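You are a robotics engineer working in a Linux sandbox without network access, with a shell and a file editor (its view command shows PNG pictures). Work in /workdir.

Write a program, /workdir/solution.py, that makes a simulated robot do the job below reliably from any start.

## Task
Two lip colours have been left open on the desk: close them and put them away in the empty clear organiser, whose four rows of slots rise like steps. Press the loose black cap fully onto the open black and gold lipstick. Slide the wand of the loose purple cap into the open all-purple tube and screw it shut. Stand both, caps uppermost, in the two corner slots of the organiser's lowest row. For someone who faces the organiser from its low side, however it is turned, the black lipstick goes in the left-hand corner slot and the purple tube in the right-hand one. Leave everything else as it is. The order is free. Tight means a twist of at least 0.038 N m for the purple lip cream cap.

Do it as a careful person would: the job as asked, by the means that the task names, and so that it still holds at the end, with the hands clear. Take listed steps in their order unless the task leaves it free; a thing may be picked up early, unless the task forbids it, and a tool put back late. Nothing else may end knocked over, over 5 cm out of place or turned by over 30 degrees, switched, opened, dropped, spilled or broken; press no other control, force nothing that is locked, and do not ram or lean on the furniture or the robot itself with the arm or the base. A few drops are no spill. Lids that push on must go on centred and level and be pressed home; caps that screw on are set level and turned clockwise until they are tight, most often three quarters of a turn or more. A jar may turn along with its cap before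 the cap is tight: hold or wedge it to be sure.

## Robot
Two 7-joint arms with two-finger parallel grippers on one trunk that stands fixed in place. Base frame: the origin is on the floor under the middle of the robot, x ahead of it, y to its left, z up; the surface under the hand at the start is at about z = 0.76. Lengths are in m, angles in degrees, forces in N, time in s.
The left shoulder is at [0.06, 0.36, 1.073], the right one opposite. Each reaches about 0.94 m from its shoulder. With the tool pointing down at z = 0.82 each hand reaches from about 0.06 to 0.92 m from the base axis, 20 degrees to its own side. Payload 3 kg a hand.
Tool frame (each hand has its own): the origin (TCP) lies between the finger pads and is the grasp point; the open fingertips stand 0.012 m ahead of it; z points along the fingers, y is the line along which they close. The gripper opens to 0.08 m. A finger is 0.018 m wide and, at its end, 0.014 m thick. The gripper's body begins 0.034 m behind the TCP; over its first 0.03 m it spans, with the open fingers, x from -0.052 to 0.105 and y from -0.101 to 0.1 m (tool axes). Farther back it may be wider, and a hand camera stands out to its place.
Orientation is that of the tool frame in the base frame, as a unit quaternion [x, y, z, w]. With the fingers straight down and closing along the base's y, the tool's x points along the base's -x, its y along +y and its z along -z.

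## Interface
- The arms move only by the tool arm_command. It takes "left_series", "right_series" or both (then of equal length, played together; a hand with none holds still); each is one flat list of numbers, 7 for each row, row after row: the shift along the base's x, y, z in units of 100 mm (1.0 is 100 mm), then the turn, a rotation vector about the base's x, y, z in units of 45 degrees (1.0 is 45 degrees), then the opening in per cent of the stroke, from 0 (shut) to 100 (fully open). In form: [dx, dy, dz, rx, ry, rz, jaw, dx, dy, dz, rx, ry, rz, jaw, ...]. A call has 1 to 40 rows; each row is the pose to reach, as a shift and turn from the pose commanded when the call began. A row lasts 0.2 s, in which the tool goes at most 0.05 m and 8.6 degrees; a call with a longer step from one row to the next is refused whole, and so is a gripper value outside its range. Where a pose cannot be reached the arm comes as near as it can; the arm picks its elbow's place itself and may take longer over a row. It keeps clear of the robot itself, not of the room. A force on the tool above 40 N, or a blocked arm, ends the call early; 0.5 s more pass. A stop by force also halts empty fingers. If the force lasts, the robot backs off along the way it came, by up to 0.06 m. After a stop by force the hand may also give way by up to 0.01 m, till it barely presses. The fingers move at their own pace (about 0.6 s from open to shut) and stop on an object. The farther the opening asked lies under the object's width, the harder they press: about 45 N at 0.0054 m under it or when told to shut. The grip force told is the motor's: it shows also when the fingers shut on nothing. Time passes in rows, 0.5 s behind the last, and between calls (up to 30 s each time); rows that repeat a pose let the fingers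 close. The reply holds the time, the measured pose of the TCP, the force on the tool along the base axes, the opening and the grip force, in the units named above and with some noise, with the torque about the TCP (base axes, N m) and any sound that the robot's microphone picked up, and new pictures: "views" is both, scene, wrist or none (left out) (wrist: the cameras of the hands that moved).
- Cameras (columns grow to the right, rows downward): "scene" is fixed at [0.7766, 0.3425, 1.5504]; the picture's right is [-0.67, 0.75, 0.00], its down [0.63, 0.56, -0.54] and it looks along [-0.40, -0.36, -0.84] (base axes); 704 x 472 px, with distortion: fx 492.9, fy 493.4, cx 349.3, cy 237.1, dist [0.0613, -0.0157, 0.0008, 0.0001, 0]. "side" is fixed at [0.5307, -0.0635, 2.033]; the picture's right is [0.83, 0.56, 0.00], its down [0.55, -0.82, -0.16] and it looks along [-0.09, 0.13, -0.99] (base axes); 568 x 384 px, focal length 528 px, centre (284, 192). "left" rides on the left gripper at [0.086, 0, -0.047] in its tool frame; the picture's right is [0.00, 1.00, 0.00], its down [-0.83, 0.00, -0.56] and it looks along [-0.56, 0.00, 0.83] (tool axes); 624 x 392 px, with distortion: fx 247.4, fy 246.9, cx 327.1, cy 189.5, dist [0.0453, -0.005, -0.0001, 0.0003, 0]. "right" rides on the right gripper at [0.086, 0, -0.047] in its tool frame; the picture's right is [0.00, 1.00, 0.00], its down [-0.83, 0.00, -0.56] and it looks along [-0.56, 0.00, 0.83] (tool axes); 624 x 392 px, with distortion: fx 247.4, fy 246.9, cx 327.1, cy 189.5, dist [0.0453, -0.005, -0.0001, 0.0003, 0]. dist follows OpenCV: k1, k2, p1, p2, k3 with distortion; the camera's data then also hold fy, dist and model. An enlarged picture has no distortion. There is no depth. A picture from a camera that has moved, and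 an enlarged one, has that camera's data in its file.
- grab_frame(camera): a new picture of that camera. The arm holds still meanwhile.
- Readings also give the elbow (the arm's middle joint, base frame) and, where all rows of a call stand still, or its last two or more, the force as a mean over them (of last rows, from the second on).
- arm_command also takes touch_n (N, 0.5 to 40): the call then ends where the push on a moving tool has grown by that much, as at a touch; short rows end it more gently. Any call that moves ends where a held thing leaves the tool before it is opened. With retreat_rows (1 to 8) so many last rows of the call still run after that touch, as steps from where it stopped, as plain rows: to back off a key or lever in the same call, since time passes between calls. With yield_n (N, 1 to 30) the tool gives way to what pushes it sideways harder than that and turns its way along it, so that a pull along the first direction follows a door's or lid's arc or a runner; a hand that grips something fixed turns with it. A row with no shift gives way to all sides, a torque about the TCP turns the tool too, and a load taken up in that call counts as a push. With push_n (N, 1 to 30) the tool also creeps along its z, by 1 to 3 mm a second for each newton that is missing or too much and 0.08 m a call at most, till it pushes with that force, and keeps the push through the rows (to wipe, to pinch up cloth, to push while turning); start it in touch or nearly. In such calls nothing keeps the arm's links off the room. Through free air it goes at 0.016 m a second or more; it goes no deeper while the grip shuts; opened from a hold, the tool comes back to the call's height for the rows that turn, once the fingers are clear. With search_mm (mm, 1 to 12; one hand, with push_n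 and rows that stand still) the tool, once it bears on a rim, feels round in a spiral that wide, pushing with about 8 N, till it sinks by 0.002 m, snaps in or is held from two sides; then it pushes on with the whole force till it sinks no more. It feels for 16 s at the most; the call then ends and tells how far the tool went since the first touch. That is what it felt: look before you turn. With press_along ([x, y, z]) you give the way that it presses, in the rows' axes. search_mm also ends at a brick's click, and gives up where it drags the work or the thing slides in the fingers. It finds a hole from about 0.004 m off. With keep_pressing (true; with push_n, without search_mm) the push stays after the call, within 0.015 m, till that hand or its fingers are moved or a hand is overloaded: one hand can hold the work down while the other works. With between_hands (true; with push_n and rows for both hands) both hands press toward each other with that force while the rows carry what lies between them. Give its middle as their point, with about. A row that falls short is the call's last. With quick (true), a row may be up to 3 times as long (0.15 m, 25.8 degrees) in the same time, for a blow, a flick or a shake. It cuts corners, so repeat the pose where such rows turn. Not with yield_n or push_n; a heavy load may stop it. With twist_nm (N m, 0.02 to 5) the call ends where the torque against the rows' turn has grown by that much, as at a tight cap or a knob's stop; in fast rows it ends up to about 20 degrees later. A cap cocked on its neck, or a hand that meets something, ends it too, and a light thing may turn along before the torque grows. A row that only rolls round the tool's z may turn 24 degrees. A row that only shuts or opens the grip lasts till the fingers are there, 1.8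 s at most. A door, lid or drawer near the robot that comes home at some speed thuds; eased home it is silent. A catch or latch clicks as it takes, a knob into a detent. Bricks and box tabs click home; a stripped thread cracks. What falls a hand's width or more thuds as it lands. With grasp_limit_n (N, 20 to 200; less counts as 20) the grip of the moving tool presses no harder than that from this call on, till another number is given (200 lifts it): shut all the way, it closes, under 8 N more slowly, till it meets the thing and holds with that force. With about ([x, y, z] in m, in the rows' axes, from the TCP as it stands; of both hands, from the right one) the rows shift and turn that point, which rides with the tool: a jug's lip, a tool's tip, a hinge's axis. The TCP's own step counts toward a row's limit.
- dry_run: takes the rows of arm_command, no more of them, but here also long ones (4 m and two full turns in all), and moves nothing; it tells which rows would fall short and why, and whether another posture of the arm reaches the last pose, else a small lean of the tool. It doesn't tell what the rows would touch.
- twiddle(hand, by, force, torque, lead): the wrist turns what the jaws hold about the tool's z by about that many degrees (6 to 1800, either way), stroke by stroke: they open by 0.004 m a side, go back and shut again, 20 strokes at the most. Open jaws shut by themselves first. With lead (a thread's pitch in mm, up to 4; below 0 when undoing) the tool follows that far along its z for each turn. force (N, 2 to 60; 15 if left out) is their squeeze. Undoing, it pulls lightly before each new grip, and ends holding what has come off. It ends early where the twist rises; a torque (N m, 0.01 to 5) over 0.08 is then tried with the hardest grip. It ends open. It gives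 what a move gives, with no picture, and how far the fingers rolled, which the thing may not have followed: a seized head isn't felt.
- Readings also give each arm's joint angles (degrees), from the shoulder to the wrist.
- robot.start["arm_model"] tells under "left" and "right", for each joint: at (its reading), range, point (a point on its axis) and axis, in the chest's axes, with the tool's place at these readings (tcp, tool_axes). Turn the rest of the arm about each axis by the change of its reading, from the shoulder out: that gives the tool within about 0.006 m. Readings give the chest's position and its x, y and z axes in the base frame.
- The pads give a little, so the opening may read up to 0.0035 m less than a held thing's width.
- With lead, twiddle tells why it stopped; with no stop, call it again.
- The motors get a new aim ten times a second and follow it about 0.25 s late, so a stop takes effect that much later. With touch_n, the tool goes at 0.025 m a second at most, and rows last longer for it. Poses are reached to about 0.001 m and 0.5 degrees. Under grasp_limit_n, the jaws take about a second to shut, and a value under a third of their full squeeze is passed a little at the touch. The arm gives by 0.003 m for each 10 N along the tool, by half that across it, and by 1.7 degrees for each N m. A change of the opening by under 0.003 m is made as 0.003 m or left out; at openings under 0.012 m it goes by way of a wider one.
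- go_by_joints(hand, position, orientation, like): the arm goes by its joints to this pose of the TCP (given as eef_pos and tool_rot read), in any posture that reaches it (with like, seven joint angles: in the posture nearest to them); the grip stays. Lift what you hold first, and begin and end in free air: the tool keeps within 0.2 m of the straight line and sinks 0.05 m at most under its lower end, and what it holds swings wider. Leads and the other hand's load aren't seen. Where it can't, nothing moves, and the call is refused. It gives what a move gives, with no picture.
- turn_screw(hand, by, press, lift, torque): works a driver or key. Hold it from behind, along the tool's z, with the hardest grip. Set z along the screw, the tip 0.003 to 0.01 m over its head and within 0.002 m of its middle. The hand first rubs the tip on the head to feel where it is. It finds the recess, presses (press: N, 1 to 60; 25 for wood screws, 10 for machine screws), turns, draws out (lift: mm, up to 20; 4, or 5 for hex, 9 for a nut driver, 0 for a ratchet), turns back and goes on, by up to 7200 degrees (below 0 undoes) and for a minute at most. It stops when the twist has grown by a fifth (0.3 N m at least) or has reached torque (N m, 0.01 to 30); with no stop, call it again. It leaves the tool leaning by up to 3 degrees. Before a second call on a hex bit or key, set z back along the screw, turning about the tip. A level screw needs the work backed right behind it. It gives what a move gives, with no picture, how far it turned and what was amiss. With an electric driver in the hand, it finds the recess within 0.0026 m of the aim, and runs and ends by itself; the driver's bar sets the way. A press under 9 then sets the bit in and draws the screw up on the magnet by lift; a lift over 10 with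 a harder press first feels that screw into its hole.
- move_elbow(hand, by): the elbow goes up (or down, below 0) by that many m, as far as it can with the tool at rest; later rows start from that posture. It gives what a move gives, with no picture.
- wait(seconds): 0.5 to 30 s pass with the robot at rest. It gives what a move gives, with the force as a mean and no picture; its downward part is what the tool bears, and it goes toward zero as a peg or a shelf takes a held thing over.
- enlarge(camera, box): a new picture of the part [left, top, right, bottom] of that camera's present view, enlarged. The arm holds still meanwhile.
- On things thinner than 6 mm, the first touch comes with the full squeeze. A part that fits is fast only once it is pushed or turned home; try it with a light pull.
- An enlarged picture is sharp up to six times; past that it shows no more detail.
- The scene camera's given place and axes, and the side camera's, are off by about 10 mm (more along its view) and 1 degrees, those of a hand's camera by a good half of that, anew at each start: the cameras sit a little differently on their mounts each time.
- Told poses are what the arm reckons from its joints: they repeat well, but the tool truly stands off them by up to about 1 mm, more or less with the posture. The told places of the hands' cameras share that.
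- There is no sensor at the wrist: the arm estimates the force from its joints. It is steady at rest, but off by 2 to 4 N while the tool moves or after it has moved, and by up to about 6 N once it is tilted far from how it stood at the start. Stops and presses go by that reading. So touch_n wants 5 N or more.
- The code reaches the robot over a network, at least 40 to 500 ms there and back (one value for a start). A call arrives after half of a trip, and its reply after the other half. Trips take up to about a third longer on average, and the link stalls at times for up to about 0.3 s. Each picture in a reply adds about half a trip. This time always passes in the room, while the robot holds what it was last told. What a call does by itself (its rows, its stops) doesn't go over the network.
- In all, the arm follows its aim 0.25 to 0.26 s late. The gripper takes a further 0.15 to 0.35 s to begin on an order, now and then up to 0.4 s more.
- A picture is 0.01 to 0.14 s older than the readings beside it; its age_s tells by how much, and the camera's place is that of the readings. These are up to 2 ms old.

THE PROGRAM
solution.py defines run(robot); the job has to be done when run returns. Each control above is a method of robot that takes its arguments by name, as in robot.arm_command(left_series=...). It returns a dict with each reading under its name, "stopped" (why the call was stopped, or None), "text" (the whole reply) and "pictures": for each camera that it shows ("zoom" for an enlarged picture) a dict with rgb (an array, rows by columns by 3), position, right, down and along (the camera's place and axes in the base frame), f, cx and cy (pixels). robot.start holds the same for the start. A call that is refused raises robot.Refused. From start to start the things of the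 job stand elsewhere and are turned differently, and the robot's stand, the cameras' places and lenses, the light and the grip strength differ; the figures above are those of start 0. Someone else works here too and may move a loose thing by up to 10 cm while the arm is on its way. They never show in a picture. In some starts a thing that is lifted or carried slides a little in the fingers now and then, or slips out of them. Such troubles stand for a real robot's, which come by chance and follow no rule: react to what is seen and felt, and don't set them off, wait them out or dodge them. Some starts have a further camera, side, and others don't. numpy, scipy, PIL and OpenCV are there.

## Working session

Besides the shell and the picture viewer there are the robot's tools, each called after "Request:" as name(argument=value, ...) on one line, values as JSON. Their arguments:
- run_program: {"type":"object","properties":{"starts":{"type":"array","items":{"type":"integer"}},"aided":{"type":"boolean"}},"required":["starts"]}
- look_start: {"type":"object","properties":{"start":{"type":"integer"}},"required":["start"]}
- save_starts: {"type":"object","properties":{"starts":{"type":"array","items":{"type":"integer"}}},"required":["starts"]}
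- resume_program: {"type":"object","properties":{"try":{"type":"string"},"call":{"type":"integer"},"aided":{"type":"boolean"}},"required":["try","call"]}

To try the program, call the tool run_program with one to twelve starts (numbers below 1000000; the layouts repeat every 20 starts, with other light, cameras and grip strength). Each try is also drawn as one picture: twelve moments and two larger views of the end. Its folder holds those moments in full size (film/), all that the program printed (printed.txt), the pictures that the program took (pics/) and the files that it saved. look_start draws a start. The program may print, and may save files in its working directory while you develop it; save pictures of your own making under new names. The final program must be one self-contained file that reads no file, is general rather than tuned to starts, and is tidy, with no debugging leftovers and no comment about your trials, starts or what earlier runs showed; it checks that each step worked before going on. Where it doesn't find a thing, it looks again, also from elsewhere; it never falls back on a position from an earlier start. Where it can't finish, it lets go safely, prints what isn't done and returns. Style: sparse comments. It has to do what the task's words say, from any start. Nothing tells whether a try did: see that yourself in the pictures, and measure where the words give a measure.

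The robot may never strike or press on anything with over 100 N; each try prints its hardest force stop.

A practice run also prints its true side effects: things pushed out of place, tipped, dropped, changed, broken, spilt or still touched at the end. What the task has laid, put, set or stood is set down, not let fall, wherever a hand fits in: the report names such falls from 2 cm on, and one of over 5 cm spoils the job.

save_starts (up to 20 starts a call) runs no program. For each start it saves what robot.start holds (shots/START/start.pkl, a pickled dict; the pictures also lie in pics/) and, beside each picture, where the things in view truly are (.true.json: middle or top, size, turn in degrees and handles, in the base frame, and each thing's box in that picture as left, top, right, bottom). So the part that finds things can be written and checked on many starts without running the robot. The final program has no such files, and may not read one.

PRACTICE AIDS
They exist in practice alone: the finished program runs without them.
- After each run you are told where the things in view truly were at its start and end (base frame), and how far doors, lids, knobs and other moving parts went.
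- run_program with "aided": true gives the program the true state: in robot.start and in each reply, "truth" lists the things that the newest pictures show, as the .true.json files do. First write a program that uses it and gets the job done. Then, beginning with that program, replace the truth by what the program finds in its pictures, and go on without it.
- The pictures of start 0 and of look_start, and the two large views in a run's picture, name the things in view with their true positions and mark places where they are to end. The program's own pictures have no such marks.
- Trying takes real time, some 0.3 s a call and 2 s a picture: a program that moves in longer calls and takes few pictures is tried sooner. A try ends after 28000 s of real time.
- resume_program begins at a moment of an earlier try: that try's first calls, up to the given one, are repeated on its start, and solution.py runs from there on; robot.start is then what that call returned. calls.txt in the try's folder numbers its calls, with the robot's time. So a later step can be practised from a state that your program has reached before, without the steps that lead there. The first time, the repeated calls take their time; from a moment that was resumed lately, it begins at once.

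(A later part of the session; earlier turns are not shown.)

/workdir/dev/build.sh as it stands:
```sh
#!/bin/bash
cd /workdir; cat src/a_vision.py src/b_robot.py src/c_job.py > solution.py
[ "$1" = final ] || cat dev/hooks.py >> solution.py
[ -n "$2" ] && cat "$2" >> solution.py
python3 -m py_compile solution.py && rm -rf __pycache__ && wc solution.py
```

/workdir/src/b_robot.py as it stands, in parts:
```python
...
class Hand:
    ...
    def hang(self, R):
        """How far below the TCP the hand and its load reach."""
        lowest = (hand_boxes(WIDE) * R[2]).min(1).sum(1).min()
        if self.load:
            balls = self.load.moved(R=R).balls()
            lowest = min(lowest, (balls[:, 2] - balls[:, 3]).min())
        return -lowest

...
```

```bash
cd /workdir && cat src/c_job.py
```

```text
# ---------------------------------------------------------------- the job

# Where the right hand presents things to the left: the point it grips, the thing's axis, and its own side of it.
STAGE = np.array([0.49, 0.0, 0.94])
STAGE_AXIS = unit([0.383, 0.663, 0.643])
STAGE_OUT = turn(STAGE_AXIS, 45) @ unit(across(UP, STAGE_AXIS))
YAWS = sorted(range(-165, 181, 15), key=abs)
# Places to look from: side, position and lean.
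LOOKOUTS = [(1, (0.52, 0.20, 1.02), 40), (-1, (0.52, -0.20, 1.02), 40), (-1, (0.62, -0.02, 1.02), 5),
            (1, (0.62, 0.22, 1.02), 10), (-1, (0.62, -0.28, 1.02), 10), (1, (0.45, 0.0, 1.0), 30),
            (1, (0.48, 0.42, 1.02), 25), (-1, (0.48, -0.42, 1.02), 25)]
ORGANISER_LOOKOUTS = [(-1, (0.62, -0.02, 1.02), 5), (1, (0.62, 0.12, 1.02), 5), (-1, (0.66, -0.12, 1.02), 12),
                      (1, (0.52, 0.05, 1.02), 10)]


def slanted(point, axis, out):
    """A grip on a thing's side, tipped by 30 degrees so that the thing's top end stays free."""
    c, s = np.cos(np.radians(30)), np.sin(np.radians(30))
    return point + 0.0078 * out, frame(s * axis - c * out, c * axis + s * out)


def slanted_grips(thing):
    return [slanted(thing.at(thing.shape.grip), thing.a, UP)]


def top_grips(thing):
    return [(thing.at(thing.shape.top - 0.007), tool_down(yaw)) for yaw in YAWS]


def plain_grips(thing):
    return [(thing.centre + UP * 0.0055, frame(-UP, sign * thing.a)) for sign in (1, -1)]


def carrying(load, foot, elevation=90):
    """Hand poses that put a load's foot at a point, with its axis raised by this angle."""
    lean = (np.degrees(np.arctan2(load.a[2], load.a[0])) + elevation + 90) % 180 - 90
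    return [(foot - R @ load.p, R) for R in (tool_down(yaw, lean) for yaw in YAWS)]


def aligned(hand, foot, axis):
    """The pose nearest to the present one that puts the load's foot here and its axis along this one."""
    R = Rotation.align_vectors([axis], [hand.held.a])[0].as_matrix() @ hand.R
    return foot - R @ hand.load.p, R


class Job(Rig):
    """The left hand carries caps and closed products by their tops; the right picks up what lies and holds it."""

    def __init__(self, robot):
        super().__init__(robot)
        self.joined = set()

    # ---- seeing

    def prepare(self):
        for hand in self.hands:
            if hand.white is None:
                hand.travel(np.array(LOOKOUTS[hand.side < 0][1]), tool_down(0, 40))
                hand.calibrate()

    def lookouts(self, places):
        """Bring one hand after another to where it overlooks the desk, empty hands first."""
        places = [(self.hands[side < 0], np.array(p), tool_down(0, lean)) for side, p, lean in places]
        for hand, p, R in sorted(places, key=lambda place: (place[0].load is not None, not place[0].is_at(*place[1:]))):
            if abs(p[1]) < 0.15 or min(h.side * h.p[1] for h in self.hands) < 0.15:
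                self.make_way(hand)
            if hand.load is None:
                hand.open(WIDE)
            hand.travel(p, R)
            yield hand, hand.look()

    def scan(self, hand, view, shapes):
        """Enlarge what looks like these shapes, and note those that bear it out."""
        for shape in shapes:
            for guess in sorted(search_desk(view, shape, 3), key=lambda thing: -thing.colour)[:3]:
                best = self.known.get(shape)
                if guess.colour < 0.3 or (best and best.quality > 0.55):
                    break
                close = hand.look(np.array([[*guess.centre, shape.top - shape.low]]), 0)
                thing = best_of(close, search_desk(close, shape, 3, guess.centre, 0.025))
                if thing and thing.quality > (best.quality if best else 0.4):
                    self.known[shape] = thing

    def locate(self, product):
        """Find the parts that no hand holds or, once they may have been joined, the whole."""
        parts = [shape for shape in (product.cap, product.body) if not any(hand.holds(shape) for hand in self.hands)]
        if product.whole in self.known or all(shape in self.known for shape in parts):
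            return
        shapes = parts + [product.whole] * (product.name in self.joined and len(parts) == 2)
        own_side_first = sorted(LOOKOUTS[:2], key=lambda place: -place[0] * product.corner)
        for hand, view in self.lookouts(own_side_first + LOOKOUTS[2:]):
            self.scan(hand, view, [shape for shape in shapes if shape not in self.known or shape is product.whole])
            if all(shape in self.known for shape in parts):
                self.known.pop(product.whole, None)
                return
        if product.whole not in self.known:
            raise Setback('not found: ' + ', '.join(shape.name for shape in parts if shape not in self.known))
        for shape in parts:
            self.known.pop(shape, None)

    def locate_organiser(self):
        if ORGANISER in self.known:
            return
        for hand, view in self.lookouts(ORGANISER_LOOKOUTS):
            for spot in organiser_spots(view, 3):
                for _ in range(2):
                    close = hand.look(np.array([[*(spot + UP * 0.03), 0.12]]), 0)
                    found = search_organiser(close, spot)
                    if found is None or found.support < 0.6:
                        break
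                    if found.support > 0.85 and length(found.p - spot) < 0.02:
                        self.known[ORGANISER] = found
                        return
                    spot = found.p
        raise Setback('not found: organiser')

    def refresh(self, hand, shape):
        """Look again at a thing on the desk; it is forgotten if it is no longer about there."""
        thing = self.known.pop(shape)
        view = hand.look(thing.balls(), 0.015)
        view.blockers = list(self.known.values()) + [hand.held] * bool(hand.load)
        if shape is ORGANISER:
            found, least = best_of(view, [thing]), 0.75
        else:
            found, least = best_of(view, [copy(thing)] + search_around(view, thing, 0.012, 15)), 0.3
        if found.quality < least:
            raise Setback(f'the {shape.name} is not where it was')
        self.known[shape] = found
        return found

    def check_load(self, hand):
        """See how the load sits in the fingers now."""
        held = hand.held
        view = hand.look(held.balls(), 0.012)
        found = best_of(view, [hand.held] + search_around(view, held, 0.012, 25))
        if found.quality < 0.25:
            self.lay_down(hand)
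            raise Setback(f'the {held.shape.name} sat badly in the {hand.name} hand')
        hand.keep(found)

    def measure(self, things, near):
        """Fit things round a point as the left hand sees them; the right looks too while it holds the last of them."""
        balls = np.concatenate([thing.balls() for thing in things])
        balls = balls[length(balls[:, :3] - near) < 0.06]
        views, things = [self.left.look(balls, 0.006)], [copy(thing) for thing in things]
        if self.right.load:
            views.append(self.right.look(balls, 0.006))
            views[1].doubt *= 25
            things[-1].give = 0.0015
        things = best_fit(views, jittered(things, 10), 0.003)
        for thing in things:
            if thing.quality < 0.2:
                raise Setback(f'the {thing.shape.name} was not seen where it should be')
        return things

    # ---- handling

    def choose(self, hand, poses, besides=None):
        """The first of these poses that the arm reaches, those well clear of other things first."""
        others = [thing for shape, thing in self.known.items() if shape is not besides]
        rooms = [min(clearance(p, R, others), 0.012) for p, R in poses]
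        for room, pose in sorted(zip(rooms, poses), key=lambda pair: -pair[0]):
            if room > 0.002 and hand.arm.reaches(*pose):
                return pose

    def grasp(self, hand, shape, grips):
        if hand.load:
            self.lay_down(hand)
        pose = self.choose(hand, grips(self.known[shape]), shape)
        if pose is None:
            raise Setback(f'the {hand.name} hand cannot get at the {shape.name}')
        self.make_way(hand)
        hand.open()
        p, R = pose
        hand.travel(p - 0.075 * R[:, 2], R)
        for back in (0.024, 0.0):
            thing = self.refresh(hand, shape)
            p, R = min(grips(thing), key=lambda pose: length(rotvec(pose[1] @ hand.R.T)))
            if back:
                hand.move(p - back * R[:, 2], R, speed=0.08, hold=1)
        hand.settle(p - 0.02 * R[:, 2], R)
        hand.creep(p, R)
        hand.grip(self.known.pop(shape))

    def free_spot(self, view):
        """A bare place in the middle of the desk, away from the known things."""
        spots = view.ground(DESK, 0.02, np.array([0.5, -0.05, DESK]), 0.17)
        if len(spots) == 0:
            raise Setback('no free place is in view')
        patch = lattice(np.arange(-0.08, 0.081, 0.008), np.arange(-0.04, 0.041, 0.008), [0])
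        score = 10 * view.sample(view.maps['plain'], spots[:, None] + patch).mean(1) - length(spots - [0.5, -0.05, DESK])
        for thing in self.known.values():
            score -= 5 * (0.11 - length((spots[:, None] - thing.balls()[:, :3])[..., :2]).min(1)).clip(0)
        return spots[score.argmax()]

    def lay_down(self, hand):
        """Set the load down gently at a free place: standing if it is held by its top and can stand."""
        _, view = next(self.lookouts([(hand.side, (0.55, 0.04 * hand.side - 0.05, 1.02), 25)]))
        spot, load = self.free_spot(view), hand.load
        elevation = 0 if load.a[2] > -0.7 else 152 if load.shape.low < 0 else 90
        pose = self.choose(hand, carrying(load, spot, elevation))
        if pose is None:
            raise Setback(f'no place to set the {load.shape.name} down')
        R = pose[1]
        p = spot - (R @ load.at((load.shape.low + load.shape.top) / 2)) * [1, 1, 0] + UP * (hand.hang(R) + 0.012)
        hand.travel(p + UP * 0.03, R)
        hand.move(p, R, speed=0.04)
        hand.feed(-UP, 0.025, 0.001, 4)
        hand.open()
        hand.back_off()

    def present(self, shape):
        """The right hand takes up a lying thing and holds it out, top end toward the left hand."""
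        right = self.right
        if not right.holds(shape):
            if self.choose(right, slanted_grips(self.known[shape]), shape) is None:
                hands = [hand for hand in (right, self.left) if self.choose(hand, plain_grips(self.known[shape]), shape)]
                self.grasp((hands + [right])[0], shape, plain_grips)
                self.lay_down(hands[0])
                raise Setback(f'the {shape.name} had to be moved to a free place first')
            self.grasp(right, shape, slanted_grips)
        stage = slanted(STAGE, STAGE_AXIS, STAGE_OUT)
        if not right.is_at(*stage, 0.02):
            self.make_way(right)
            right.travel(*stage)
        self.check_load(right)

    def embrace(self, side, tilt=0, look=True):
        """Bring the open left hand round the top of what the right holds, its camera toward this side."""
        def pose(thing, back):
            return thing.at(thing.shape.top - 0.003 + back), frame(-thing.a, side) @ turn([0, 1, 0], tilt)

        left, thing = self.left, self.right.held
        if look:
            if left.load:
                self.lay_down(left)
                raise Setback('the left hand had to be emptied first')
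            left.open()
            if length(left.p - thing.at(thing.shape.top)) > 0.07:
                left.travel(*pose(thing, 0.09))
            left.move(*pose(thing, 0.035), speed=0.08, hold=1)
            thing, = self.measure([thing], thing.at(thing.shape.top - 0.02))
            left.settle(*pose(thing, 0.02))
            left.creep(*pose(thing, 0))
        left.settle(*pose(thing, 0))
        return thing

    def take_over(self, tilt=0):
        thing = self.embrace(-STAGE_OUT, tilt)
        self.left.grip(thing)
        self.right.open()
        self.right.back_off(0.05)
        self.left.back_off(0.03)

    def line_up(self, body, lead):
        """Put the cap on the body's axis, its part at the height lead just above the body's top."""
        left = self.left
        for _ in range(4):
            cap, body = self.measure([left.held, body], body.at(body.shape.top))
            left.load = cap.moved(-left.R.T @ left.p, left.R.T)
            p, R = aligned(left, body.at(body.shape.top + 0.004 - lead), body.a)
            if length(across(p - left.p, body.a)) < 0.002:
                break
            left.settle(p, R)
        return body

    def enter(self, body, lead):
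        """Feed the cap's part at the height lead past the body's top, trying a little aside where it is stopped."""
        left = self.left
        gauge, limit = (self.right, 3) if self.right.load else (left, 5)
        for aside in ((0, 0), (0, 0), (0.6, 0), (-0.6, 0), (0, 0.6), (0, -0.6), (1.2, 0), (-1.2, 0)):
            line = body.at(body.shape.top) + left.R[:, :2] @ aside / 1000
            left.settle(*aligned(left, line + body.a * (0.004 - lead), body.a))
            if not left.feed(-body.a, 0.008, 0.001, limit, gauge, line, lead):
                return
        raise Setback(f'the {left.load.shape.name} kept meeting the rim of the {body.shape.name}')

    def press(self):
        """Press the held cap home on what is under it."""
        self.heard = ''
        gauge = self.right if self.right.load else self.left
        if not self.left.feed(-self.left.held.a, 0.016, 0.0012, 24, gauge) and 'snap' not in self.heard:
            raise Setback('the cap met nothing to press on')

    def join(self, product):
        """Put the cap, which the left hand holds, onto the body."""
        left, right, shape = self.left, self.right, product.body
        clear = shape.top - product.cap.low
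        if right.holds(shape):
            body = right.held
            R = frame(-body.a, np.cross(STAGE_OUT, body.a))
            left.travel(body.at(clear + 0.03) - R @ left.load.p, R)
        else:
            self.make_way(left)
            pose = self.choose(left, carrying(left.load, self.known[shape].at(product.seat)), shape)
            if pose is None:
                raise Setback(f'the left hand cannot get at the {shape.name}')
            left.travel(pose[0] + UP * (clear + 0.018 - product.seat), pose[1])
            body = self.refresh(left, shape)
        self.check_load(left)
        left.settle(*aligned(left, body.at(clear + 0.007), body.a))
        body = self.line_up(body, product.cap.low)
        self.joined.add(product.name)
        self.enter(body, product.cap.low)
        if product.screws:
            left.creep(*aligned(left, body.at(shape.top + 0.004), body.a))
            body = self.line_up(body, 0.0)
            self.enter(body, 0.0)
            left.feed(-body.a, 0.005, 0.0007, 3, right)
            left.open()
        else:
            left.creep(*aligned(left, body.at(product.seat + 0.01), body.a))
            self.press()
            if (left.held.p - body.p) @ body.a > product.seat + 0.003:
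                raise Setback(f'the {product.cap.name} did not go home')
        self.known.pop(shape, None)
        whole = Thing(product.whole, body.p, body.a)
        if right.load and not product.screws:
            right.open()
            right.back_off(0.05)
        (right if product.screws else left).keep(whole)
        if product.screws:
            self.screw(product, False)

    def screw(self, product, approach):
        """Turn the cap until the twist stops it at once, then see that no gap is left."""
        self.embrace(np.cross(STAGE_OUT, STAGE_AXIS), look=approach)
        stops = 0
        for _ in range(7):
            text = self.call('twiddle', hand='left', by=360, force=20, torque=0.08, lead=2)['text']
            rolled = re.search(r'fingers rolled: *(-?[\d.]+)', text)
            stops = stops + 1 if 'twist' in text and rolled and abs(float(rolled[1])) < 15 else 0
            if stops == 2:
                break
        self.left.opening = self.left.gap
        self.left.open()
        self.left.back_off(0.035)
        whole = self.right.held
        cap, body = (Thing(shape, whole.at(h), whole.a, whole.n) for shape, h in ((product.cap, product.seat), (product.body, 0)))
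        cap.give = 0.0015
        cap, body = self.measure([cap, body], cap.p)
        if stops < 2 or (cap.p - body.p) @ body.a > product.seat + 0.0015:
            raise Setback(f'the {product.cap.name} did not come tight')

    def slot(self, product):
        organiser = self.known[ORGANISER]
        return organiser.at(-1.5 * SLOT_PITCH) + np.cross(UP, organiser.a) * 2.5 * SLOT_PITCH * product.corner + UP * SLOT_FLOOR

    def tilt_for(self, product):
        """The least tilt of the left hand's grip with which it reaches the slot."""
        top = self.slot(product) + UP * product.whole.top
        for tilt in (0, -15, -28):
            if any(self.left.arm.reaches(top + UP * 0.02, tool_down(yaw, tilt)) for yaw in (0, -30)):
                break
        return tilt

    def put_away(self, product):
        left, hover = self.left, UP * (SLOT_WALL + 0.012)
        self.locate_organiser()
        self.make_way(left)
        pose = self.choose(left, carrying(left.load, self.slot(product)), ORGANISER)
        if pose is None:
            raise Setback(f'the left hand cannot get at the slot of the {product.name}')
        left.travel(pose[0] + hover, pose[1])
        for _ in range(3):
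            self.check_load(left)
            self.refresh(left, ORGANISER)
            slot = self.slot(product)
            p, R = aligned(left, slot + hover, UP)
            there = left.is_at(p, R)
            left.settle(p, R)
            if there:
                break
        left.creep(p - UP * 0.008, R)
        if left.feed(-UP, 0.02, 0.002, 6, line=slot):
            raise Setback(f'the {product.name} met a wall of the slot')
        left.creep(p - hover + UP * 0.006, R)
        if not left.feed(-UP, 0.016, 0.001, 4):
            raise Setback(f'the {product.name} met no floor')
        left.open()
        self.known[product.whole] = Thing(product.whole, slot, UP, play=4)
        left.shift(UP * 0.05, speed=0.06, hold=1)

    # ---- the whole job

    def in_place(self, product):
        whole = self.known.get(product.whole)
        return bool(whole and whole.stands and length((whole.p - self.slot(product))[:2]) < 0.008)

    def finish(self, product):
        left, right = self.hands
        self.prepare()
        if not (left.holds(product.whole) or right.holds(product.whole)):
            self.locate(product)
        self.locate_organiser()
        if self.in_place(product):
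            return
        whole = right.held if right.holds(product.whole) else self.known.get(product.whole)
        if whole is None and not left.holds(product.whole):
            if not left.holds(product.cap):
                if self.known[product.cap].stands:
                    self.grasp(left, product.cap, top_grips)
                else:
                    self.present(product.cap)
                    self.take_over()
            if right.holds(product.body) or product.screws or not self.known[product.body].stands:
                self.present(product.body)
            self.join(product)
        elif whole and whole.stands:
            self.grasp(left, product.whole, top_grips)
            if not product.screws:
                self.press()
        elif whole:
            self.present(product.whole)
            if product.screws:
                self.screw(product, True)
        if right.holds(product.whole):
            self.take_over(self.tilt_for(product))
        self.put_away(product)
        self.refresh(left, product.whole)
        if not self.in_place(product):
            raise Setback(f'the {product.name} is not in its slot')

    def recover(self):
        """Draw both hands back from whatever they are at."""
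        for hand in self.hands:
            with suppress(Setback):
                if hand.load is None:
                    hand.open(max(hand.opening, AJAR))
                if hand is self.left or hand.load is None:
                    hand.back_off()

    def complete(self, product):
        for _ in range(10):
            try:
                self.finish(product)
                return True
            except Setback as setback:
                print(f'{product.name}: {setback}')
                self.recover()
        for hand in self.hands:
            with suppress(Setback):
                if hand.load:
                    self.lay_down(hand)
        return False


def run(robot):
    job = Job(robot)
    undone = [product.name for product in (BLACK, PURPLE) if not job.complete(product)]
    for hand in job.hands:
        with suppress(Setback):
            hand.park()
    print('Not done: ' + ', '.join(undone) if undone else 'Both are closed and stand in their slots.')
```

```bash
cd /workdir && cat src/a_vision.py
```

```text
"""Close the black lipstick and the purple lip cream and stand them in the organiser's front corners.

Everything is located with the hand cameras, by fitting outline models to enlarged pictures.
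Lengths are in m, except in the shape tables, which are in mm.
"""
import re
from collections import namedtuple
from contextlib import suppress
from copy import copy

import cv2
import numpy as np
from scipy.linalg import block_diag
from scipy.spatial.transform import Rotation

UP = np.array([0.0, 0.0, 1.0])
DESK = 0.76
RANDOM = np.random.default_rng(0)


class Setback(Exception):
    """A step did not work; the job is taken up again from what is then seen."""


class Refusal(Setback):
    """The robot refused a call, and nothing moved."""


# ---------------------------------------------------------------- geometry

def dot(a, b):
    return (a * b).sum(-1, keepdims=True)


def length(v):
    return np.linalg.norm(v, axis=-1)


def unit(v):
    v = np.asarray(v, float)
    return v / (length(v)[..., None] + 1e-12)


def across(v, axis):
    return v - dot(v, axis) * axis


def ramp(x, zero, one):
    return np.clip((x - zero) / (one - zero), 0, 1)


def turn(axis, degrees):
    return Rotation.from_rotvec(unit(axis) * degrees, degrees=True).as_matrix()


def rotvec(R):
    return Rotation.from_matrix(R).as_rotvec(degrees=True)


def frame(z, x):
    z = unit(z)
    x = unit(across(x, z))
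    return np.column_stack([x, np.cross(z, x), z])


def headings(step):
    angle = np.radians(np.arange(0, 360, step))
    return np.column_stack([np.cos(angle), np.sin(angle), 0 * angle])


def lattice(*ranges):
    return np.stack(np.meshgrid(*ranges, indexing='ij'), -1).reshape(-1, len(ranges))


# ---------------------------------------------------------------- shapes

class Round:
    """A turned part: pieces (from, to, radius, fillet, fillet, colour) and rings (height, radius, colour).

    A fillet of None marks an end that shows no edge; grip is the height at which it is taken when lying.
    """
    bright = False

    def __init__(self, name, grip, pieces, rings=()):
        self.name, self.grip, self.pieces = name, grip / 1000, pieces
        self.low = min(piece[0] for piece in pieces) / 1000
        self.top = max(piece[1] for piece in pieces) / 1000
        self.radius, self.middle, self.hue = pieces[0][2] / 1000, pieces[0][1] / 2000, pieces[0][5]
        rows, colours = [], []
        for k, (h0, h1, r, f0, f1, colour) in enumerate(pieces):
            heights = np.linspace(h0 + (f0 or 0) + 0.6, h1 - (f1 or 0) - 0.6, int((h1 - h0) / 5) + 4)
            rows += [(h, r, 0, 0, t, k) for h in heights for t in (-1, 1)]
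            for end, h, f in ((-1, h0, f0), (1, h1, f1)):
                if f is not None:
                    rows += [(h - end * f, r - f, f, end, t, k) for t in np.linspace(-0.85, 0.85, 9)]
            colours.append(colour)
        for h, r, colour in rings:
            rows += [(h, r, 0, 2, t, len(colours)) for t in np.linspace(-1, 1, 12, endpoint=False)]
            colours.append(colour)
        rows = np.array(rows).T
        self.h, self.r, self.fillet = rows[:3, :, None] / 1000
        self.end, self.t = rows[3:5, :, None]
        self.colour = np.array(colours)[rows[5].astype(int)]
        self.thickness = self.r + self.fillet
        # Each side and end counts the same within a colour, and each colour the same within the shape.
        group = rows[5] * 4 + rows[3]
        self.weight = (self.colour != '') / (group == group[:, None]).sum(1)
        kind = np.where(rows[3] == 2, self.hue, self.colour)
        self.weight /= (kind == kind[:, None]) @ self.weight + 1e-9
        self.weight /= self.weight.sum()

    def outline(self, p, a, eye):
        """Points of the edges as seen from eye, with their outward normals."""
        p, a = p[..., None, :], a[..., None, :]
        out = across(eye - p, a)
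        graze = np.arccos(np.minimum(self.thickness / (length(out)[..., None] + 1e-9), 1))
        end_on = (dot(eye - p, a) - self.h) * self.end > 0
        angle = np.where(end_on, np.pi - self.t * (np.pi - graze), self.t * graze)
        angle = np.where(self.end == 2, self.t * np.pi, angle)
        radial = np.cos(angle) * unit(out) + np.sin(angle) * np.cross(a, unit(out))
        X = p + self.h * a + self.r * radial
        N = unit(np.cross(np.where(self.end == 0, a, np.cross(a, radial)), X - eye))
        N *= np.sign(dot(N, radial + a * self.end * (self.end % 2)))
        return X + self.fillet * N, N

    def hides(self, p, a, X, eye):
        ray = unit(eye - X)
        h, rise = (X - p) @ a, ray @ a + 1e-9
        off, ray = across(X - p, a), across(ray, a)
        pace = length(ray) ** 2 + 1e-9
        nearest = -dot(off, ray)[:, 0] / pace
        miss = length(off) ** 2 - nearest ** 2 * pace
        hidden = np.zeros(len(X), bool)
        for h0, h1, r, f0, f1, _ in self.pieces:
            cut = 0.15 + 0.3 * max(f0 or 0, f1 or 0)
            half = np.sqrt(np.maximum(((r - cut) / 1000) ** 2 - miss, 0) / pace)
            ends = (np.array([[h0 + cut], [h1 - cut]]) / 1000 - h) / rise
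            hidden |= np.maximum(nearest - half, ends.min(0)).clip(0) < np.minimum(nearest + half, ends.max(0))
        return hidden

    def balls(self, p, a):
        return np.array([[*(p + a * h / 1000), r / 1000]
                         for h0, h1, r, *_ in self.pieces for h in np.linspace(h0, h1, 6)])


class Wires:
    """Straight edges, or bright lines, in the axes (a, UP x a, UP)."""
    middle = 0.0

    def __init__(self, name, segments, count, bright):
        start, end = np.array(segments, float).transpose(1, 0, 2) / 1000
        self.name, self.bright = name, bright
        self.points = np.linspace(start, end, count, axis=1).reshape(-1, 3)
        self.along = np.repeat(unit(end - start), count, 0)

    def outline(self, p, a, eye):
        axes = np.array([a, np.cross(UP, a), UP])
        X = p + self.points @ axes
        return X, unit(np.cross(self.along @ axes, X - eye))

    def hides(self, p, a, X, eye):
        return np.zeros(len(X), bool)

    def balls(self, p, a):
        return np.c_[self.outline(p, a, UP)[0], np.full(len(self.points), 0.004)]


def pad_edges(gap):
    half = gap * 500
    edges = [((7.75, 2, 10.42), (7.75, 7.5, 10.42)), ((-8.5, 2, -5.7), (-8.5, 7.5, -5.7)),
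             ((8.75, 9.41, 9), (8.75, 9.48, -4)), ((6, 8.03, -6), (-7, 8.02, -6))]
    return Wires('pads', [[(x, s * (half + y), z) for x, y, z in edge] for edge in edges for s in (-1, 1)], 8, False)


def organiser_lines():
    """Tops of the walls; the axis points from the low side to the high side."""
    walls = list(zip((-50, -25, 0, 25, 50), (27, 37, 47, 57, 63)))
    columns = (-75.2, -50, -25, 0, 25, 50, 75.2)
    lines = [[(x, y + 6, z), (x, y + 19, z)] for x, z in walls for y in columns[:-1]]
    for (x, z0), (_, z1) in zip(walls, walls[1:]):
        lines += [[(x + d, y, z0 + (z1 - z0) * d / 25 - 0.4) for d in (6, 19)] for y in columns]
    return Wires('organiser', lines, 3, True)


ORGANISER = organiser_lines()
SLOT_PITCH, SLOT_FLOOR, SLOT_RISE, SLOT_WALL = 0.025, 0.003, 0.010, 0.034

# corner: +1 is the left of someone facing the low side; seat: height of the cap's rim when shut.
Product = namedtuple('Product', 'name corner seat screws cap body whole')
BLACK = Product(
    'black lipstick', 1, 0.021, False,
    Round('black cap', 12, [(0, 48, 9.92, 0.6, 2.5, 'black')], [(48, 5.04, 'gold')]),
    Round('open lipstick', 5, [(0, 21, 9.92, 1.0, 0.4, 'black'), (27, 52.4, 7.34, None, 0.3, 'gold'),
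                               (21, 27, 8.06, None, None, 'gold')]),
    Round('closed lipstick', 30, [(0, 69, 9.92, 1.0, 2.5, 'black')], [(69, 5.04, 'gold')]))
PURPLE = Product(
    'purple lip cream', -1, 0.0652, True,
    Round('purple cap', 3, [(0, 34, 8.45, 0.1, 1.4, 'purple'), (-35, 0, 1.24, None, None, ''),
                            (-44.5, -38, 1.63, None, None, 'pink'), (-47.2, -44.5, 0.5, None, None, '')]),
    Round('open tube', 22, [(0, 64.8, 8.4, 2.4, 1.2, 'purple'), (64.8, 73.4, 4.55, None, 0.3, 'beige')],
          [(73.4, 2, '')]),
    Round('closed tube', 40, [(0, 99.2, 8.42, 2.4, 1.4, 'purple')]))


class Thing:
    """A shape with its foot at p and its axis along a, free to slide in the plane with normal n."""

    def __init__(self, shape, p, a, n=UP, play=0.2):
        self.shape, self.p, self.a, self.n, self.play = shape, np.array(p, float), unit(a), n, play
        self.give, self.colour, self.support = 0.0004, 0.0, 0.0

    def at(self, height):
        return self.p + self.a * height

    @property
    def centre(self):
        return self.at(self.shape.middle)

    @property
    def stands(self):
        return self.a[2] > 0.9

    @property
    def quality(self):
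        return self.colour * self.support

    def balls(self):
        return self.shape.balls(self.p, self.a)

    def moved(self, p, R):
        return Thing(self.shape, p + R @ self.p, R @ self.a, R @ self.n, self.play)

    def slack(self):
        normal = np.outer(self.n, self.n)
        plane = np.eye(3) - normal
        return block_diag(0.005 ** 2 * plane + self.give ** 2 * normal,
                          np.radians(self.play) ** 2 * plane + np.radians(8) ** 2 * normal)

    def nudge(self, step):
        centre = self.centre + step[:3]
        self.a = Rotation.from_rotvec(step[3:]).apply(self.a)
        self.p = centre - self.a * self.shape.middle


# ---------------------------------------------------------------- vision

class View:
    """An undistorted picture, scaled so that the desk is white, with its camera's place and axes."""

    def __init__(self, picture, white, centre, axes, screens):
        self.rgb = cv2.GaussianBlur(picture['rgb'].astype(np.float32) / np.float32(white), (0, 0), 0.8)
        self.f, self.middle = picture['f'], np.array([picture['cx'], picture['cy']])
        self.centre, self.axes, self.screens, self.blockers = centre, axes, screens, []
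        self.doubt = np.diag([0.0003] * 3 + [0.001] * 3) ** 2
        r, g, b = self.rgb.transpose(2, 0, 1)
        self.grey, light = (r + g + b) / 3, self.rgb.max(2)
        red, blue = ((c - g) * 100 / (r + g + b + 0.3) for c in (r, b))
        self.maps = {
            'black': ramp(light, 0.55, 0.33),
            'gold': ramp(blue, -3, -7) * ramp(red, 1, 3),
            'purple': ramp(blue, 2.5, 5) * ramp(red, 8, 5) * ramp(red, -3, -1) * ramp(light, 0.15, 0.3),
            'pink': ramp(red, 6, 10),
            'beige': ramp(red - blue, 1.2, 2.6) * ramp(red, 7, 5),
            'plain': ramp(np.hypot(red, blue), 4, 2.5) * ramp(light, 0.4, 0.55)}

    def slack(self):
        return self.doubt

    def nudge(self, step):
        self.centre = self.centre + step[:3]
        self.axes = Rotation.from_rotvec(step[3:]).as_matrix() @ self.axes

    def pixel(self, X):
        d = (X - self.centre) @ self.axes
        return self.middle + self.f * d[..., :2] / np.maximum(d[..., 2:], 1e-3)

    def pixel_size(self, X):
        return np.abs((X - self.centre) @ self.axes[:, 2]) / self.f

    def sample(self, image, X):
        uv = self.pixel(X).astype(np.float32).reshape(-1, X.shape[-2], 2)
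        values = cv2.remap(image, uv, None, cv2.INTER_LINEAR, borderMode=cv2.BORDER_REPLICATE)
        return values.reshape(X.shape[:-1] + image.shape[2:])

    def sees(self, X, beyond=0.0):
        """Which points are in the picture and neither behind a hand nor, by this share of the way, in front of one."""
        uv = self.pixel(X)
        seen = ((uv > 3) & (uv < np.array(self.grey.shape[::-1]) - 4)).all(1)
        for p, R, boxes in self.screens:
            ends = (boxes[:, :, None] - (X - p) @ R) / ((self.centre - X) @ R + 1e-9)
            seen &= (ends.min(1).max(-1).clip(-beyond) > ends.max(1).min(-1).clip(max=0.8)).all(0)
        return seen

    def ground(self, height, spacing, near=None, within=1.0):
        """Visible points of a level plane, over the part of the desk that the arms reach."""
        X = lattice(np.arange(0.25, 0.9, spacing), np.arange(-0.6, 0.6, spacing), [height])
        if near is not None:
            X = X[length((X - near)[:, :2]) < within]
        return X[self.sees(X)]

    def lines(self, size):
        """Thin lines that are brighter than their surroundings; size is that of a pixel."""
        fine, coarse = (cv2.GaussianBlur(self.grey, (0, 0), max(w / size, k)) for w, k in ((0.0004, 0.3), (0.0016, 1.6)))
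        return ramp((fine - coarse) / (coarse + 0.1), 0.005, 0.03) * self.maps['plain']

    def edges(self, shape, X, N, reach):
        """How far along N the nearest good edge, or bright line, lies from each point, and its strength."""
        size, bright = self.pixel_size(X)[:, None], shape.bright
        width = max(round(0.0011 / size.mean()), 1) if bright else 1
        n = int(np.clip(reach / size.mean(), 3, 60)) + 2
        k = np.arange(-n - width, n + width + 1)
        path = X[:, None] + (k * size)[..., None] * N[:, None]
        aside = unit(np.cross(N, X - self.centre)) * (0.0015 if bright else 2 * size)
        profile = sum(self.sample(self.rgb, path + j * aside[:, None]) for j in (-1, 0, 1)) / 3
        before, here, after = profile[:, :-2 * width], profile[:, width:-width], profile[:, 2 * width:]
        gain = (2 * here - before - after).mean(-1).clip(0) if bright else length(after - before)
        k = k[width + 1:-width - 1]
        peak = (gain[:, 1:-1] >= gain[:, 2:]) & (gain[:, 1:-1] >= gain[:, :-2])
        merit = peak * np.sqrt(gain[:, 1:-1]) * np.exp(-(k / n) ** 2)
        if isinstance(shape, Round):
            merit *= 0.2 + self.contrast(shape, path.swapaxes(0, 1)[2:-2], N, 0.001).T.clip(0)
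        best = merit.argmax(1)
        left, top, right = (gain[np.arange(len(X)), best + j] for j in range(3))
        shift = k[best] + np.clip(0.5 * (right - left) / (2 * top - left - right + 1e-6), -0.5, 0.5)
        return shift * size[:, 0], top * peak.any(1)

    def contrast(self, shape, X, N, margin):
        """For each outline point: the shape's colour just inside, less that just outside."""
        inner, outer = X - N * np.minimum(margin, shape.thickness), X + N * margin
        score = np.zeros(X.shape[:-1])
        for colour in set(shape.colour) - {''}:
            own, image = shape.colour == colour, self.maps[colour]
            score[..., own] = self.sample(image, inner[..., own, :]) - self.sample(image, outer[..., own, :])
        return score


def visible(view, thing, things):
    X, N = thing.shape.outline(thing.p, thing.a, view.centre)
    seen = view.sees(X) & view.sees(X + 0.0015 * N, 0.08)
    for other in things + view.blockers:
        seen &= ~other.shape.hides(other.p, other.a, X, view.centre)
    if isinstance(thing.shape, Round):
        seen &= (thing.shape.end[:, 0] != 2) | (unit(view.centre - X) @ thing.a > 0.25)
    return X, N, seen


def fit(views, things, reach=0.002):
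    """Move things and cameras, within their slack, until the outlines lie on edges; gives the slack left."""
    parts = views + things
    prior = np.linalg.inv(block_diag(*[part.slack() for part in parts]))
    moved = np.zeros(6 * len(parts))
    for span in np.geomspace(reach, 0.0005, 8):
        H, g = prior.copy(), -prior @ moved
        for j, thing in enumerate(things, len(views)):
            hits = []
            for i, view in enumerate(views):
                X, N, seen = visible(view, thing, things)
                error, strength = view.edges(thing.shape, X, N, span)
                size = view.pixel_size(X)
                noise = 0.0001 + 0.3 * size + 0.0002 * thing.shape.bright
                weight = seen * ramp(strength, 0.01, 0.07) / (1 + (error / np.maximum(span * (0.3 + 200 * span), size)) ** 2) ** 2
                J = np.zeros((len(X), len(moved)))
                J[:, 6 * i:6 * i + 6] = -np.c_[N, np.cross(X - view.centre, N)]
                J[:, 6 * j:6 * j + 6] = np.c_[N, np.cross(X - thing.centre, N)]
                H += J.T @ (J * (weight / noise ** 2)[:, None])
                g += J.T @ (error * weight / noise ** 2)
                hits += list(((np.abs(error) < 2 * noise) * ramp(strength, 0.02, 0.05))[seen])
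            thing.support = np.sum(hits) / max(len(hits), 0.25 * len(X))
        step = np.linalg.solve(H, g)
        moved += step
        for part, share in zip(parts, step.reshape(-1, 6)):
            part.nudge(share)
    for thing in things:
        if isinstance(thing.shape, Round):
            score = share = 0.0
            for view in views:
                X, N, seen = visible(view, thing, things)
                score += view.contrast(thing.shape, X, N, 0.0015) @ (thing.shape.weight * seen)
                share += thing.shape.weight @ (seen + 0.4 * ~view.sees(X))
            thing.colour = score / max(share, 0.25)
    return np.linalg.inv(H)


def distinct(score, centres, axes, count, apart):
    """Indices of the best guesses that differ from each other."""
    score, chosen = score.copy(), []
    while len(chosen) < count and score.max() > 0:
        chosen.append(score.argmax())
        score[(length(centres - centres[chosen[-1]]) < apart) & (axes @ axes[chosen[-1]] > 0.7)] = 0
    return chosen


def search(view, shape, centres, axes, n=UP, count=2, play=0.2):
    """From many guesses, climb to the places where the shape's colours fit best."""
    def score(centres, axes, margin):
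        X, N = shape.outline(centres - axes * shape.middle, axes, view.centre)
        margin = max(margin, 1.2 * view.pixel_size(centres).mean())
        return view.contrast(shape, X, N, margin) @ (shape.weight + even) / 2

    if not len(centres):
        return []
    even = (shape.colour != '') / np.sum(shape.colour != '')
    kept = distinct(score(centres, axes, 0.003), centres, axes, 3 * count + 2, 0.008)
    if not kept:
        return []
    centres, axes, rows = centres[kept], axes[kept], np.arange(len(kept))
    for spread in (0.003, 0.002, 0.0015, 0.001, 0.0006, 0.0004):
        step = RANDOM.normal(0, spread, (len(kept), 50, 4))
        step[:, 0] = 0
        centres = centres[:, None] + across(step[..., :3], n)
        axes = unit(axes[:, None] + np.cross(n, axes)[:, None] * step[..., 3:] / 0.03)
        scores = score(centres, axes, 0.0006 + spread)
        best = scores.argmax(1)
        centres, axes, scores = centres[rows, best], axes[rows, best], scores[rows, best]
    things = []
    for i in distinct(scores, centres, axes, count, 0.012):
        things.append(Thing(shape, centres[i] - axes[i] * shape.middle, axes[i], n, play))
        things[-1].colour = scores[i]
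    return things


def search_around(view, thing, shift, degrees):
    """The best colour fits near where a thing is thought to be."""
    step = RANDOM.uniform(-1, 1, (1200, 4)) * RANDOM.uniform(0, 1, (1200, 1)) ** 0.5
    centres = thing.centre + across(step[:, :3], thing.n) * shift
    axes = unit(thing.a + np.cross(thing.n, thing.a) * np.tan(np.radians(degrees) * step[:, 3:]))
    return search(view, thing.shape, centres, axes, thing.n, 2, thing.play)


def search_desk(view, shape, count, near=None, within=1.0):
    """The best colour fits of a shape that stands or lies on the desk."""
    image = view.maps[shape.hue]
    size = (view.centre[2] - DESK) / view.f
    blobs = image - cv2.blur(image, (int(0.06 / size),) * 2)
    found = []
    for height, axes in ((shape.middle, UP[None]), (shape.radius, headings(15))):
        X = view.ground(DESK + height, 0.004, near, within)
        if len(X) == 0 or (shape.low < 0 and len(axes) == 1):
            continue
        level = view.sample(blobs, X[:, None])[:, 0]
        X = RANDOM.permutation(X[level > 0.25])[:600]
        found += search(view, shape, np.repeat(X, len(axes), 0), np.tile(axes, (len(X), 1)), UP, count)
    return found


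def best_fit(views, guesses, reach=0.002):
    """Of several guesses, each a list of things, the one that best explains the pictures after a fit."""
    for things in guesses:
        fit([copy(view) for view in views], things, reach)
    return max(guesses, key=lambda things: sum(thing.quality for thing in things))


def best_of(view, guesses):
    return best_fit([view], [[thing] for thing in guesses])[0] if guesses else None


def jittered(things, count):
    """The things as they are, and ever more shifted and turned within their planes."""
    guesses = [[copy(thing) for thing in things] for _ in range(count)]
    for spread, guess in zip(np.linspace(0, 1, count), guesses):
        for thing in guess:
            thing.nudge(spread * np.r_[across(RANDOM.normal(0, 0.002, 3), thing.n), thing.n * RANDOM.normal(0, 0.035)])
    return guesses


def organiser_spots(view, count):
    """Places where faint bright lines crowd."""
    X = view.ground(DESK + 0.04, 0.01)
    size = (view.centre[2] - DESK - 0.04) / view.f
    patch = lattice(np.arange(-0.04, 0.041, 0.02), np.arange(-0.04, 0.041, 0.02), [0])
    crowd = view.sample(cv2.blur(view.lines(size), (int(0.025 / size),) * 2), X[:, None] + patch)
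    score = np.minimum(crowd, 0.15).mean(1) * view.sample(view.maps['plain'], X[:, None] + patch).mean(1) ** 2
    return [X[i] - UP * 0.04 for i in distinct(score, X, np.tile(UP, (len(X), 1)), count, 0.09)]


def search_organiser(view, spot):
    """The organiser's best fit within 5 cm of a spot, however it is turned."""
    size = view.pixel_size(spot + UP * 0.04)
    lines = cv2.GaussianBlur(view.lines(size), (0, 0), 0.0008 / size)
    steps = np.arange(-0.05, 0.051, 0.002)
    places, axes = spot + lattice(steps, steps, [0]), headings(2.5)
    scores = np.array([view.sample(lines, places[:, None] + ORGANISER.outline(0, a, UP)[0][1::3]).mean(1) for a in axes])
    places, axes = places[scores.argmax(1)], axes
    guesses = [Thing(ORGANISER, places[i], axes[i], play=0.001) for i in distinct(scores.max(1), places, axes, 4, 0.01)]
    for guess in guesses:
        guess.colour = 1.0
    return best_of(view, guesses)
```

```bash
cd /workdir && sed -i 's/self.load.moved(R=R).balls()/self.load.moved(np.zeros(3), R).balls()/' src/b_robot.py && dev/build.sh && cat dev/hooks.py && (python3 -m pyflakes solution.py 2>/dev/null || echo nopyflakes)
```

```text
 1296  7349 60456 solution.py


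# ======== dev hooks
import os, pickle, time, traceback, json
np.set_printoptions(precision=2, suppress=True, linewidth=200)
_log = open('dev.log', 'w', buffering=1); os.makedirs('v', exist_ok=True)
_S = dict(n=0, pending=[], t=0, calls=0, job=None, truth={}, raw=[])
def L(*a): print('%6.1f c%d' % (_S['t'], _S['calls']), *a, file=_log)
def _mm(v): return np.round(np.array(v) * 1000, 1)
def _desc(t): return '%s p%s a%s q%.2f/%.2f' % (t.shape.name, _mm(t.p), t.a.round(3).tolist(), t.colour, t.support)
def _flush(keep):
    while len(_S['pending']) > keep:
        v = _S['pending'].pop(0)
        im = np.clip(v.rgb[..., ::-1] * 140, 0, 255).astype(np.uint8).copy(); txt = v.tag
        for t in v.drawn:
            X, N, ok = visible(v, t, v.drawn); txt += ' %.2f/%.2f' % (t.colour, t.support)
            for uv, o in zip(v.pixel(X), ok): cv2.circle(im, tuple(np.clip(uv * 16, -1e6, 1e6).astype(int).tolist()), 20, (0, 255, 0) if o else (0, 0, 255), -1, cv2.LINE_AA, 4)
        cv2.putText(im, txt, (4, 24), 0, 0.8, (0, 255, 255), 2); cv2.imwrite('v/%03d.jpg' % v.n, im)
_look = Hand.look
def look(self, *a, **k):
    _flush(1); v = _look(self, *a, **k); v.n = _S['n']; _S['n'] += 1
    v.tag = '%d %s %s' % (v.n, self.name[0], traceback.extract_stack()[-2].name); v.drawn = []; _S['pending'].append(v); L('look', v.tag)
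    pickle.dump(dict(rgb=v.rgb.astype(np.float16), f=v.f, middle=v.middle, centre=v.centre, axes=v.axes, screens=v.screens, truth=_S['truth'].copy()), open('v/%03d.pkl' % v.n, 'wb'))
    return v
Hand.look = look
_best = best_fit
def best_fit(views, guesses, reach=0.002):
    b = _best(views, guesses, reach)
    for v in views: v.drawn = [copy(t) for t in b]
    L('  best', *[_desc(t) for t in b], 'others', ' '.join('%.2f' % sum(t.quality for t in g) for g in guesses))
    return b
_call = Rig.call
_NAMES = ('black lipstick', 'black lipstick cap', 'purple lip cream', 'purple lip cream cap', 'front row first slot', 'front row sixth slot')
class _Robot:
    def __init__(self, r): self.r = r; self.start = r.start; self.Refused = r.Refused
    def __getattr__(self, name):
        def f(**k):
            _S['calls'] += 1
            try: rep = getattr(self.r, name)(**k)
            except self.r.Refused as e: L('REFUSED', name, e); raise
            _S['t'] = rep.get('time', _S['t'])
            if name == 'enlarge':
                for t in rep.get('truth') or []:
                    if t['name'] in _NAMES:
                        d = (t.get('centre') or t.get('top'), t.get('yaw'), t.get('tilt'))
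                        if _S['truth'].get(t['name']) != d: L('  truth', t['name'], d)
                        _S['truth'][t['name']] = d
            else:
                extra = [l for l in rep['text'].split('\n') if not l.startswith(('left_', 'right_', 'chest', 'time', 'left joints', 'right joints'))]
                h = 'left' if 'left_series' in k or k.get('hand') == 'left' else 'right'
                who = '<'.join(f.name for f in traceback.extract_stack()[-3:-9:-1] if f.name not in ('shift', 'w', 'call', 'finish', 'complete', 'run'))
                L('   .', name if name != 'arm_command' else len(k[h + '_series']) // 7, h[0], _mm(rep[h + '_eef_pos']), 'g', rep[h + '_finger_gap'], 'Fl', rep['left_force'], 'Fr', rep['right_force'], 'j7', rep[h + '_joint angles'][6], who, *extra)
            return rep
        return f
def _wrap(cls, name, res=False):
    f = getattr(cls, name)
    def w(self, *a, **k):
        if not res: L('>>', name, *[getattr(x, 'name', '') for x in a])
        r = f(self, *a, **k)
        if res: L('<<', name, r)
        return r
    setattr(cls, name, w)
for _n in ('locate', 'locate_organiser', 'grasp', 'lay_down', 'present', 'take_over', 'line_up', 'enter', 'press', 'join', 'screw', 'put_away', 'recover'): _wrap(Job, _n)
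_wrap(Hand, 'feed', True); _wrap(Job, 'tilt_for', True)
_keep = Hand.keep
def keep(self, thing): _keep(self, thing); L('  keep', self.name, _desc(self.load))
Hand.keep = keep
_print = print
def print(*a, **k):
    if 'file' not in k: L('PRINT', *a); a = ('%.0f' % _S['t'],) + a
    _print(*a, **k)
_run = run
def run(robot):
    try: _run(_Robot(robot))
    except Exception: L(traceback.format_exc()); raise
    finally: _flush(0)
nopyflakes
```

Request:
run_program(starts=[0], aided=true)

```text
start 0: the program ran to its end; ended at 361 s after 283 calls; force stops 0; side effects: none; picture: runs/016_start0/film.png
truly, at the start (base frame, m): black lipstick middle [0.602, 0.287, 0.773], turned 72.0 degrees; front row first slot top [0.653, 0.092, 0.763], turned -90.0 degrees; purple lip cream middle [0.487, -0.07, 0.768], turned -90.0 degrees; front row sixth slot top [0.652, -0.033, 0.763], turned -90.0 degrees; black lipstick sleeve middle [0.602, 0.287, 0.8], turned to -0.0 degrees (shut 0.0, open 360.0); black lipstick cap middle [0.5, 0.23, 0.784], turned -90.0 degrees; black lipstick bullet middle [0.602, 0.287, 0.799], slid to -0.0 (shut 0.0, open 0.011); purple lip cream cap middle [0.457, -0.17, 0.768], turned -90.0 degrees; highlighter middle [0.7, 0.276, 0.767], turned 87.0 degrees; highlighter middle [0.706, 0.25, 0.767], turned 82.0 degrees; highlighter middle [0.695, 0.302, 0.767], turned 92.0 degrees; pink-cap lip gloss cap middle [0.734, -0.29, 0.767], turned 86.0 degrees; short pink black-cap lip gloss cap middle [0.747, -0.273, 0.768], turned 83.0 degrees; crusted white lip tint cap middle [0.761, -0.234, 0.766], turned 82.0 degrees; crusted cream lip oil cap middle [0.759, -0.215, 0.768], turned 81.0 degrees; frosted-cap lip tint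 cap middle [0.753, -0.308, 0.769], turned 86.0 degrees
truly, at the end (base frame, m): black lipstick middle [0.652, 0.092, 0.776], turned 72.0 degrees; front row first slot top [0.653, 0.092, 0.763], turned -90.0 degrees; purple lip cream middle [0.652, -0.034, 0.8], turned 54.0 degrees; front row sixth slot top [0.653, -0.033, 0.763], turned -90.0 degrees; sponge middle [0.62, 0.42, 0.773]; highlighter middle [0.695, 0.302, 0.767], turned 92.0 degrees; flower-cap lip gloss cap middle [0.7, -0.377, 0.767], turned 15.0 degrees; highlighter middle [0.7, 0.276, 0.767], turned 87.0 degrees; pale pink lemon-print lip gloss cap middle [0.691, -0.436, 0.769], turned 76.0 degrees; pink-cap lip gloss cap middle [0.734, -0.29, 0.767], turned 86.0 degrees; highlighter middle [0.706, 0.25, 0.767], turned 82.0 degrees; flower-cap lip gloss middle [0.706, -0.399, 0.767], turned 15.0 degrees; coral and pink lip tint middle [0.72, -0.385, 0.768], turned -161.0 degrees; frosted-cap lip tint cap middle [0.753, -0.308, 0.769], turned 86.0 degrees; short pink black-cap lip gloss cap middle [0.747, -0.273, 0.768], turned 83.0 degrees; pale pink lemon-print lip gloss middle [0.711, -0.441, 0.769], turned 76.0 degrees
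truly, parts that move: black lipstick sleeve turns from 0 (shut) to 360 (open) degrees: -0 at the start, -0 to 0.2 on the way, -0 at the end; black lipstick bullet slides from 0 (shut) to 11 (open) mm: -0 at the start, -0 to -0 on the way, -0 at the end; white earphone case lid turns from 0 (shut) to 115 (open) degrees: -0 at the start, -0 to -0 on the way, -0 at the end
361 Both are closed and stand in their slots.
```

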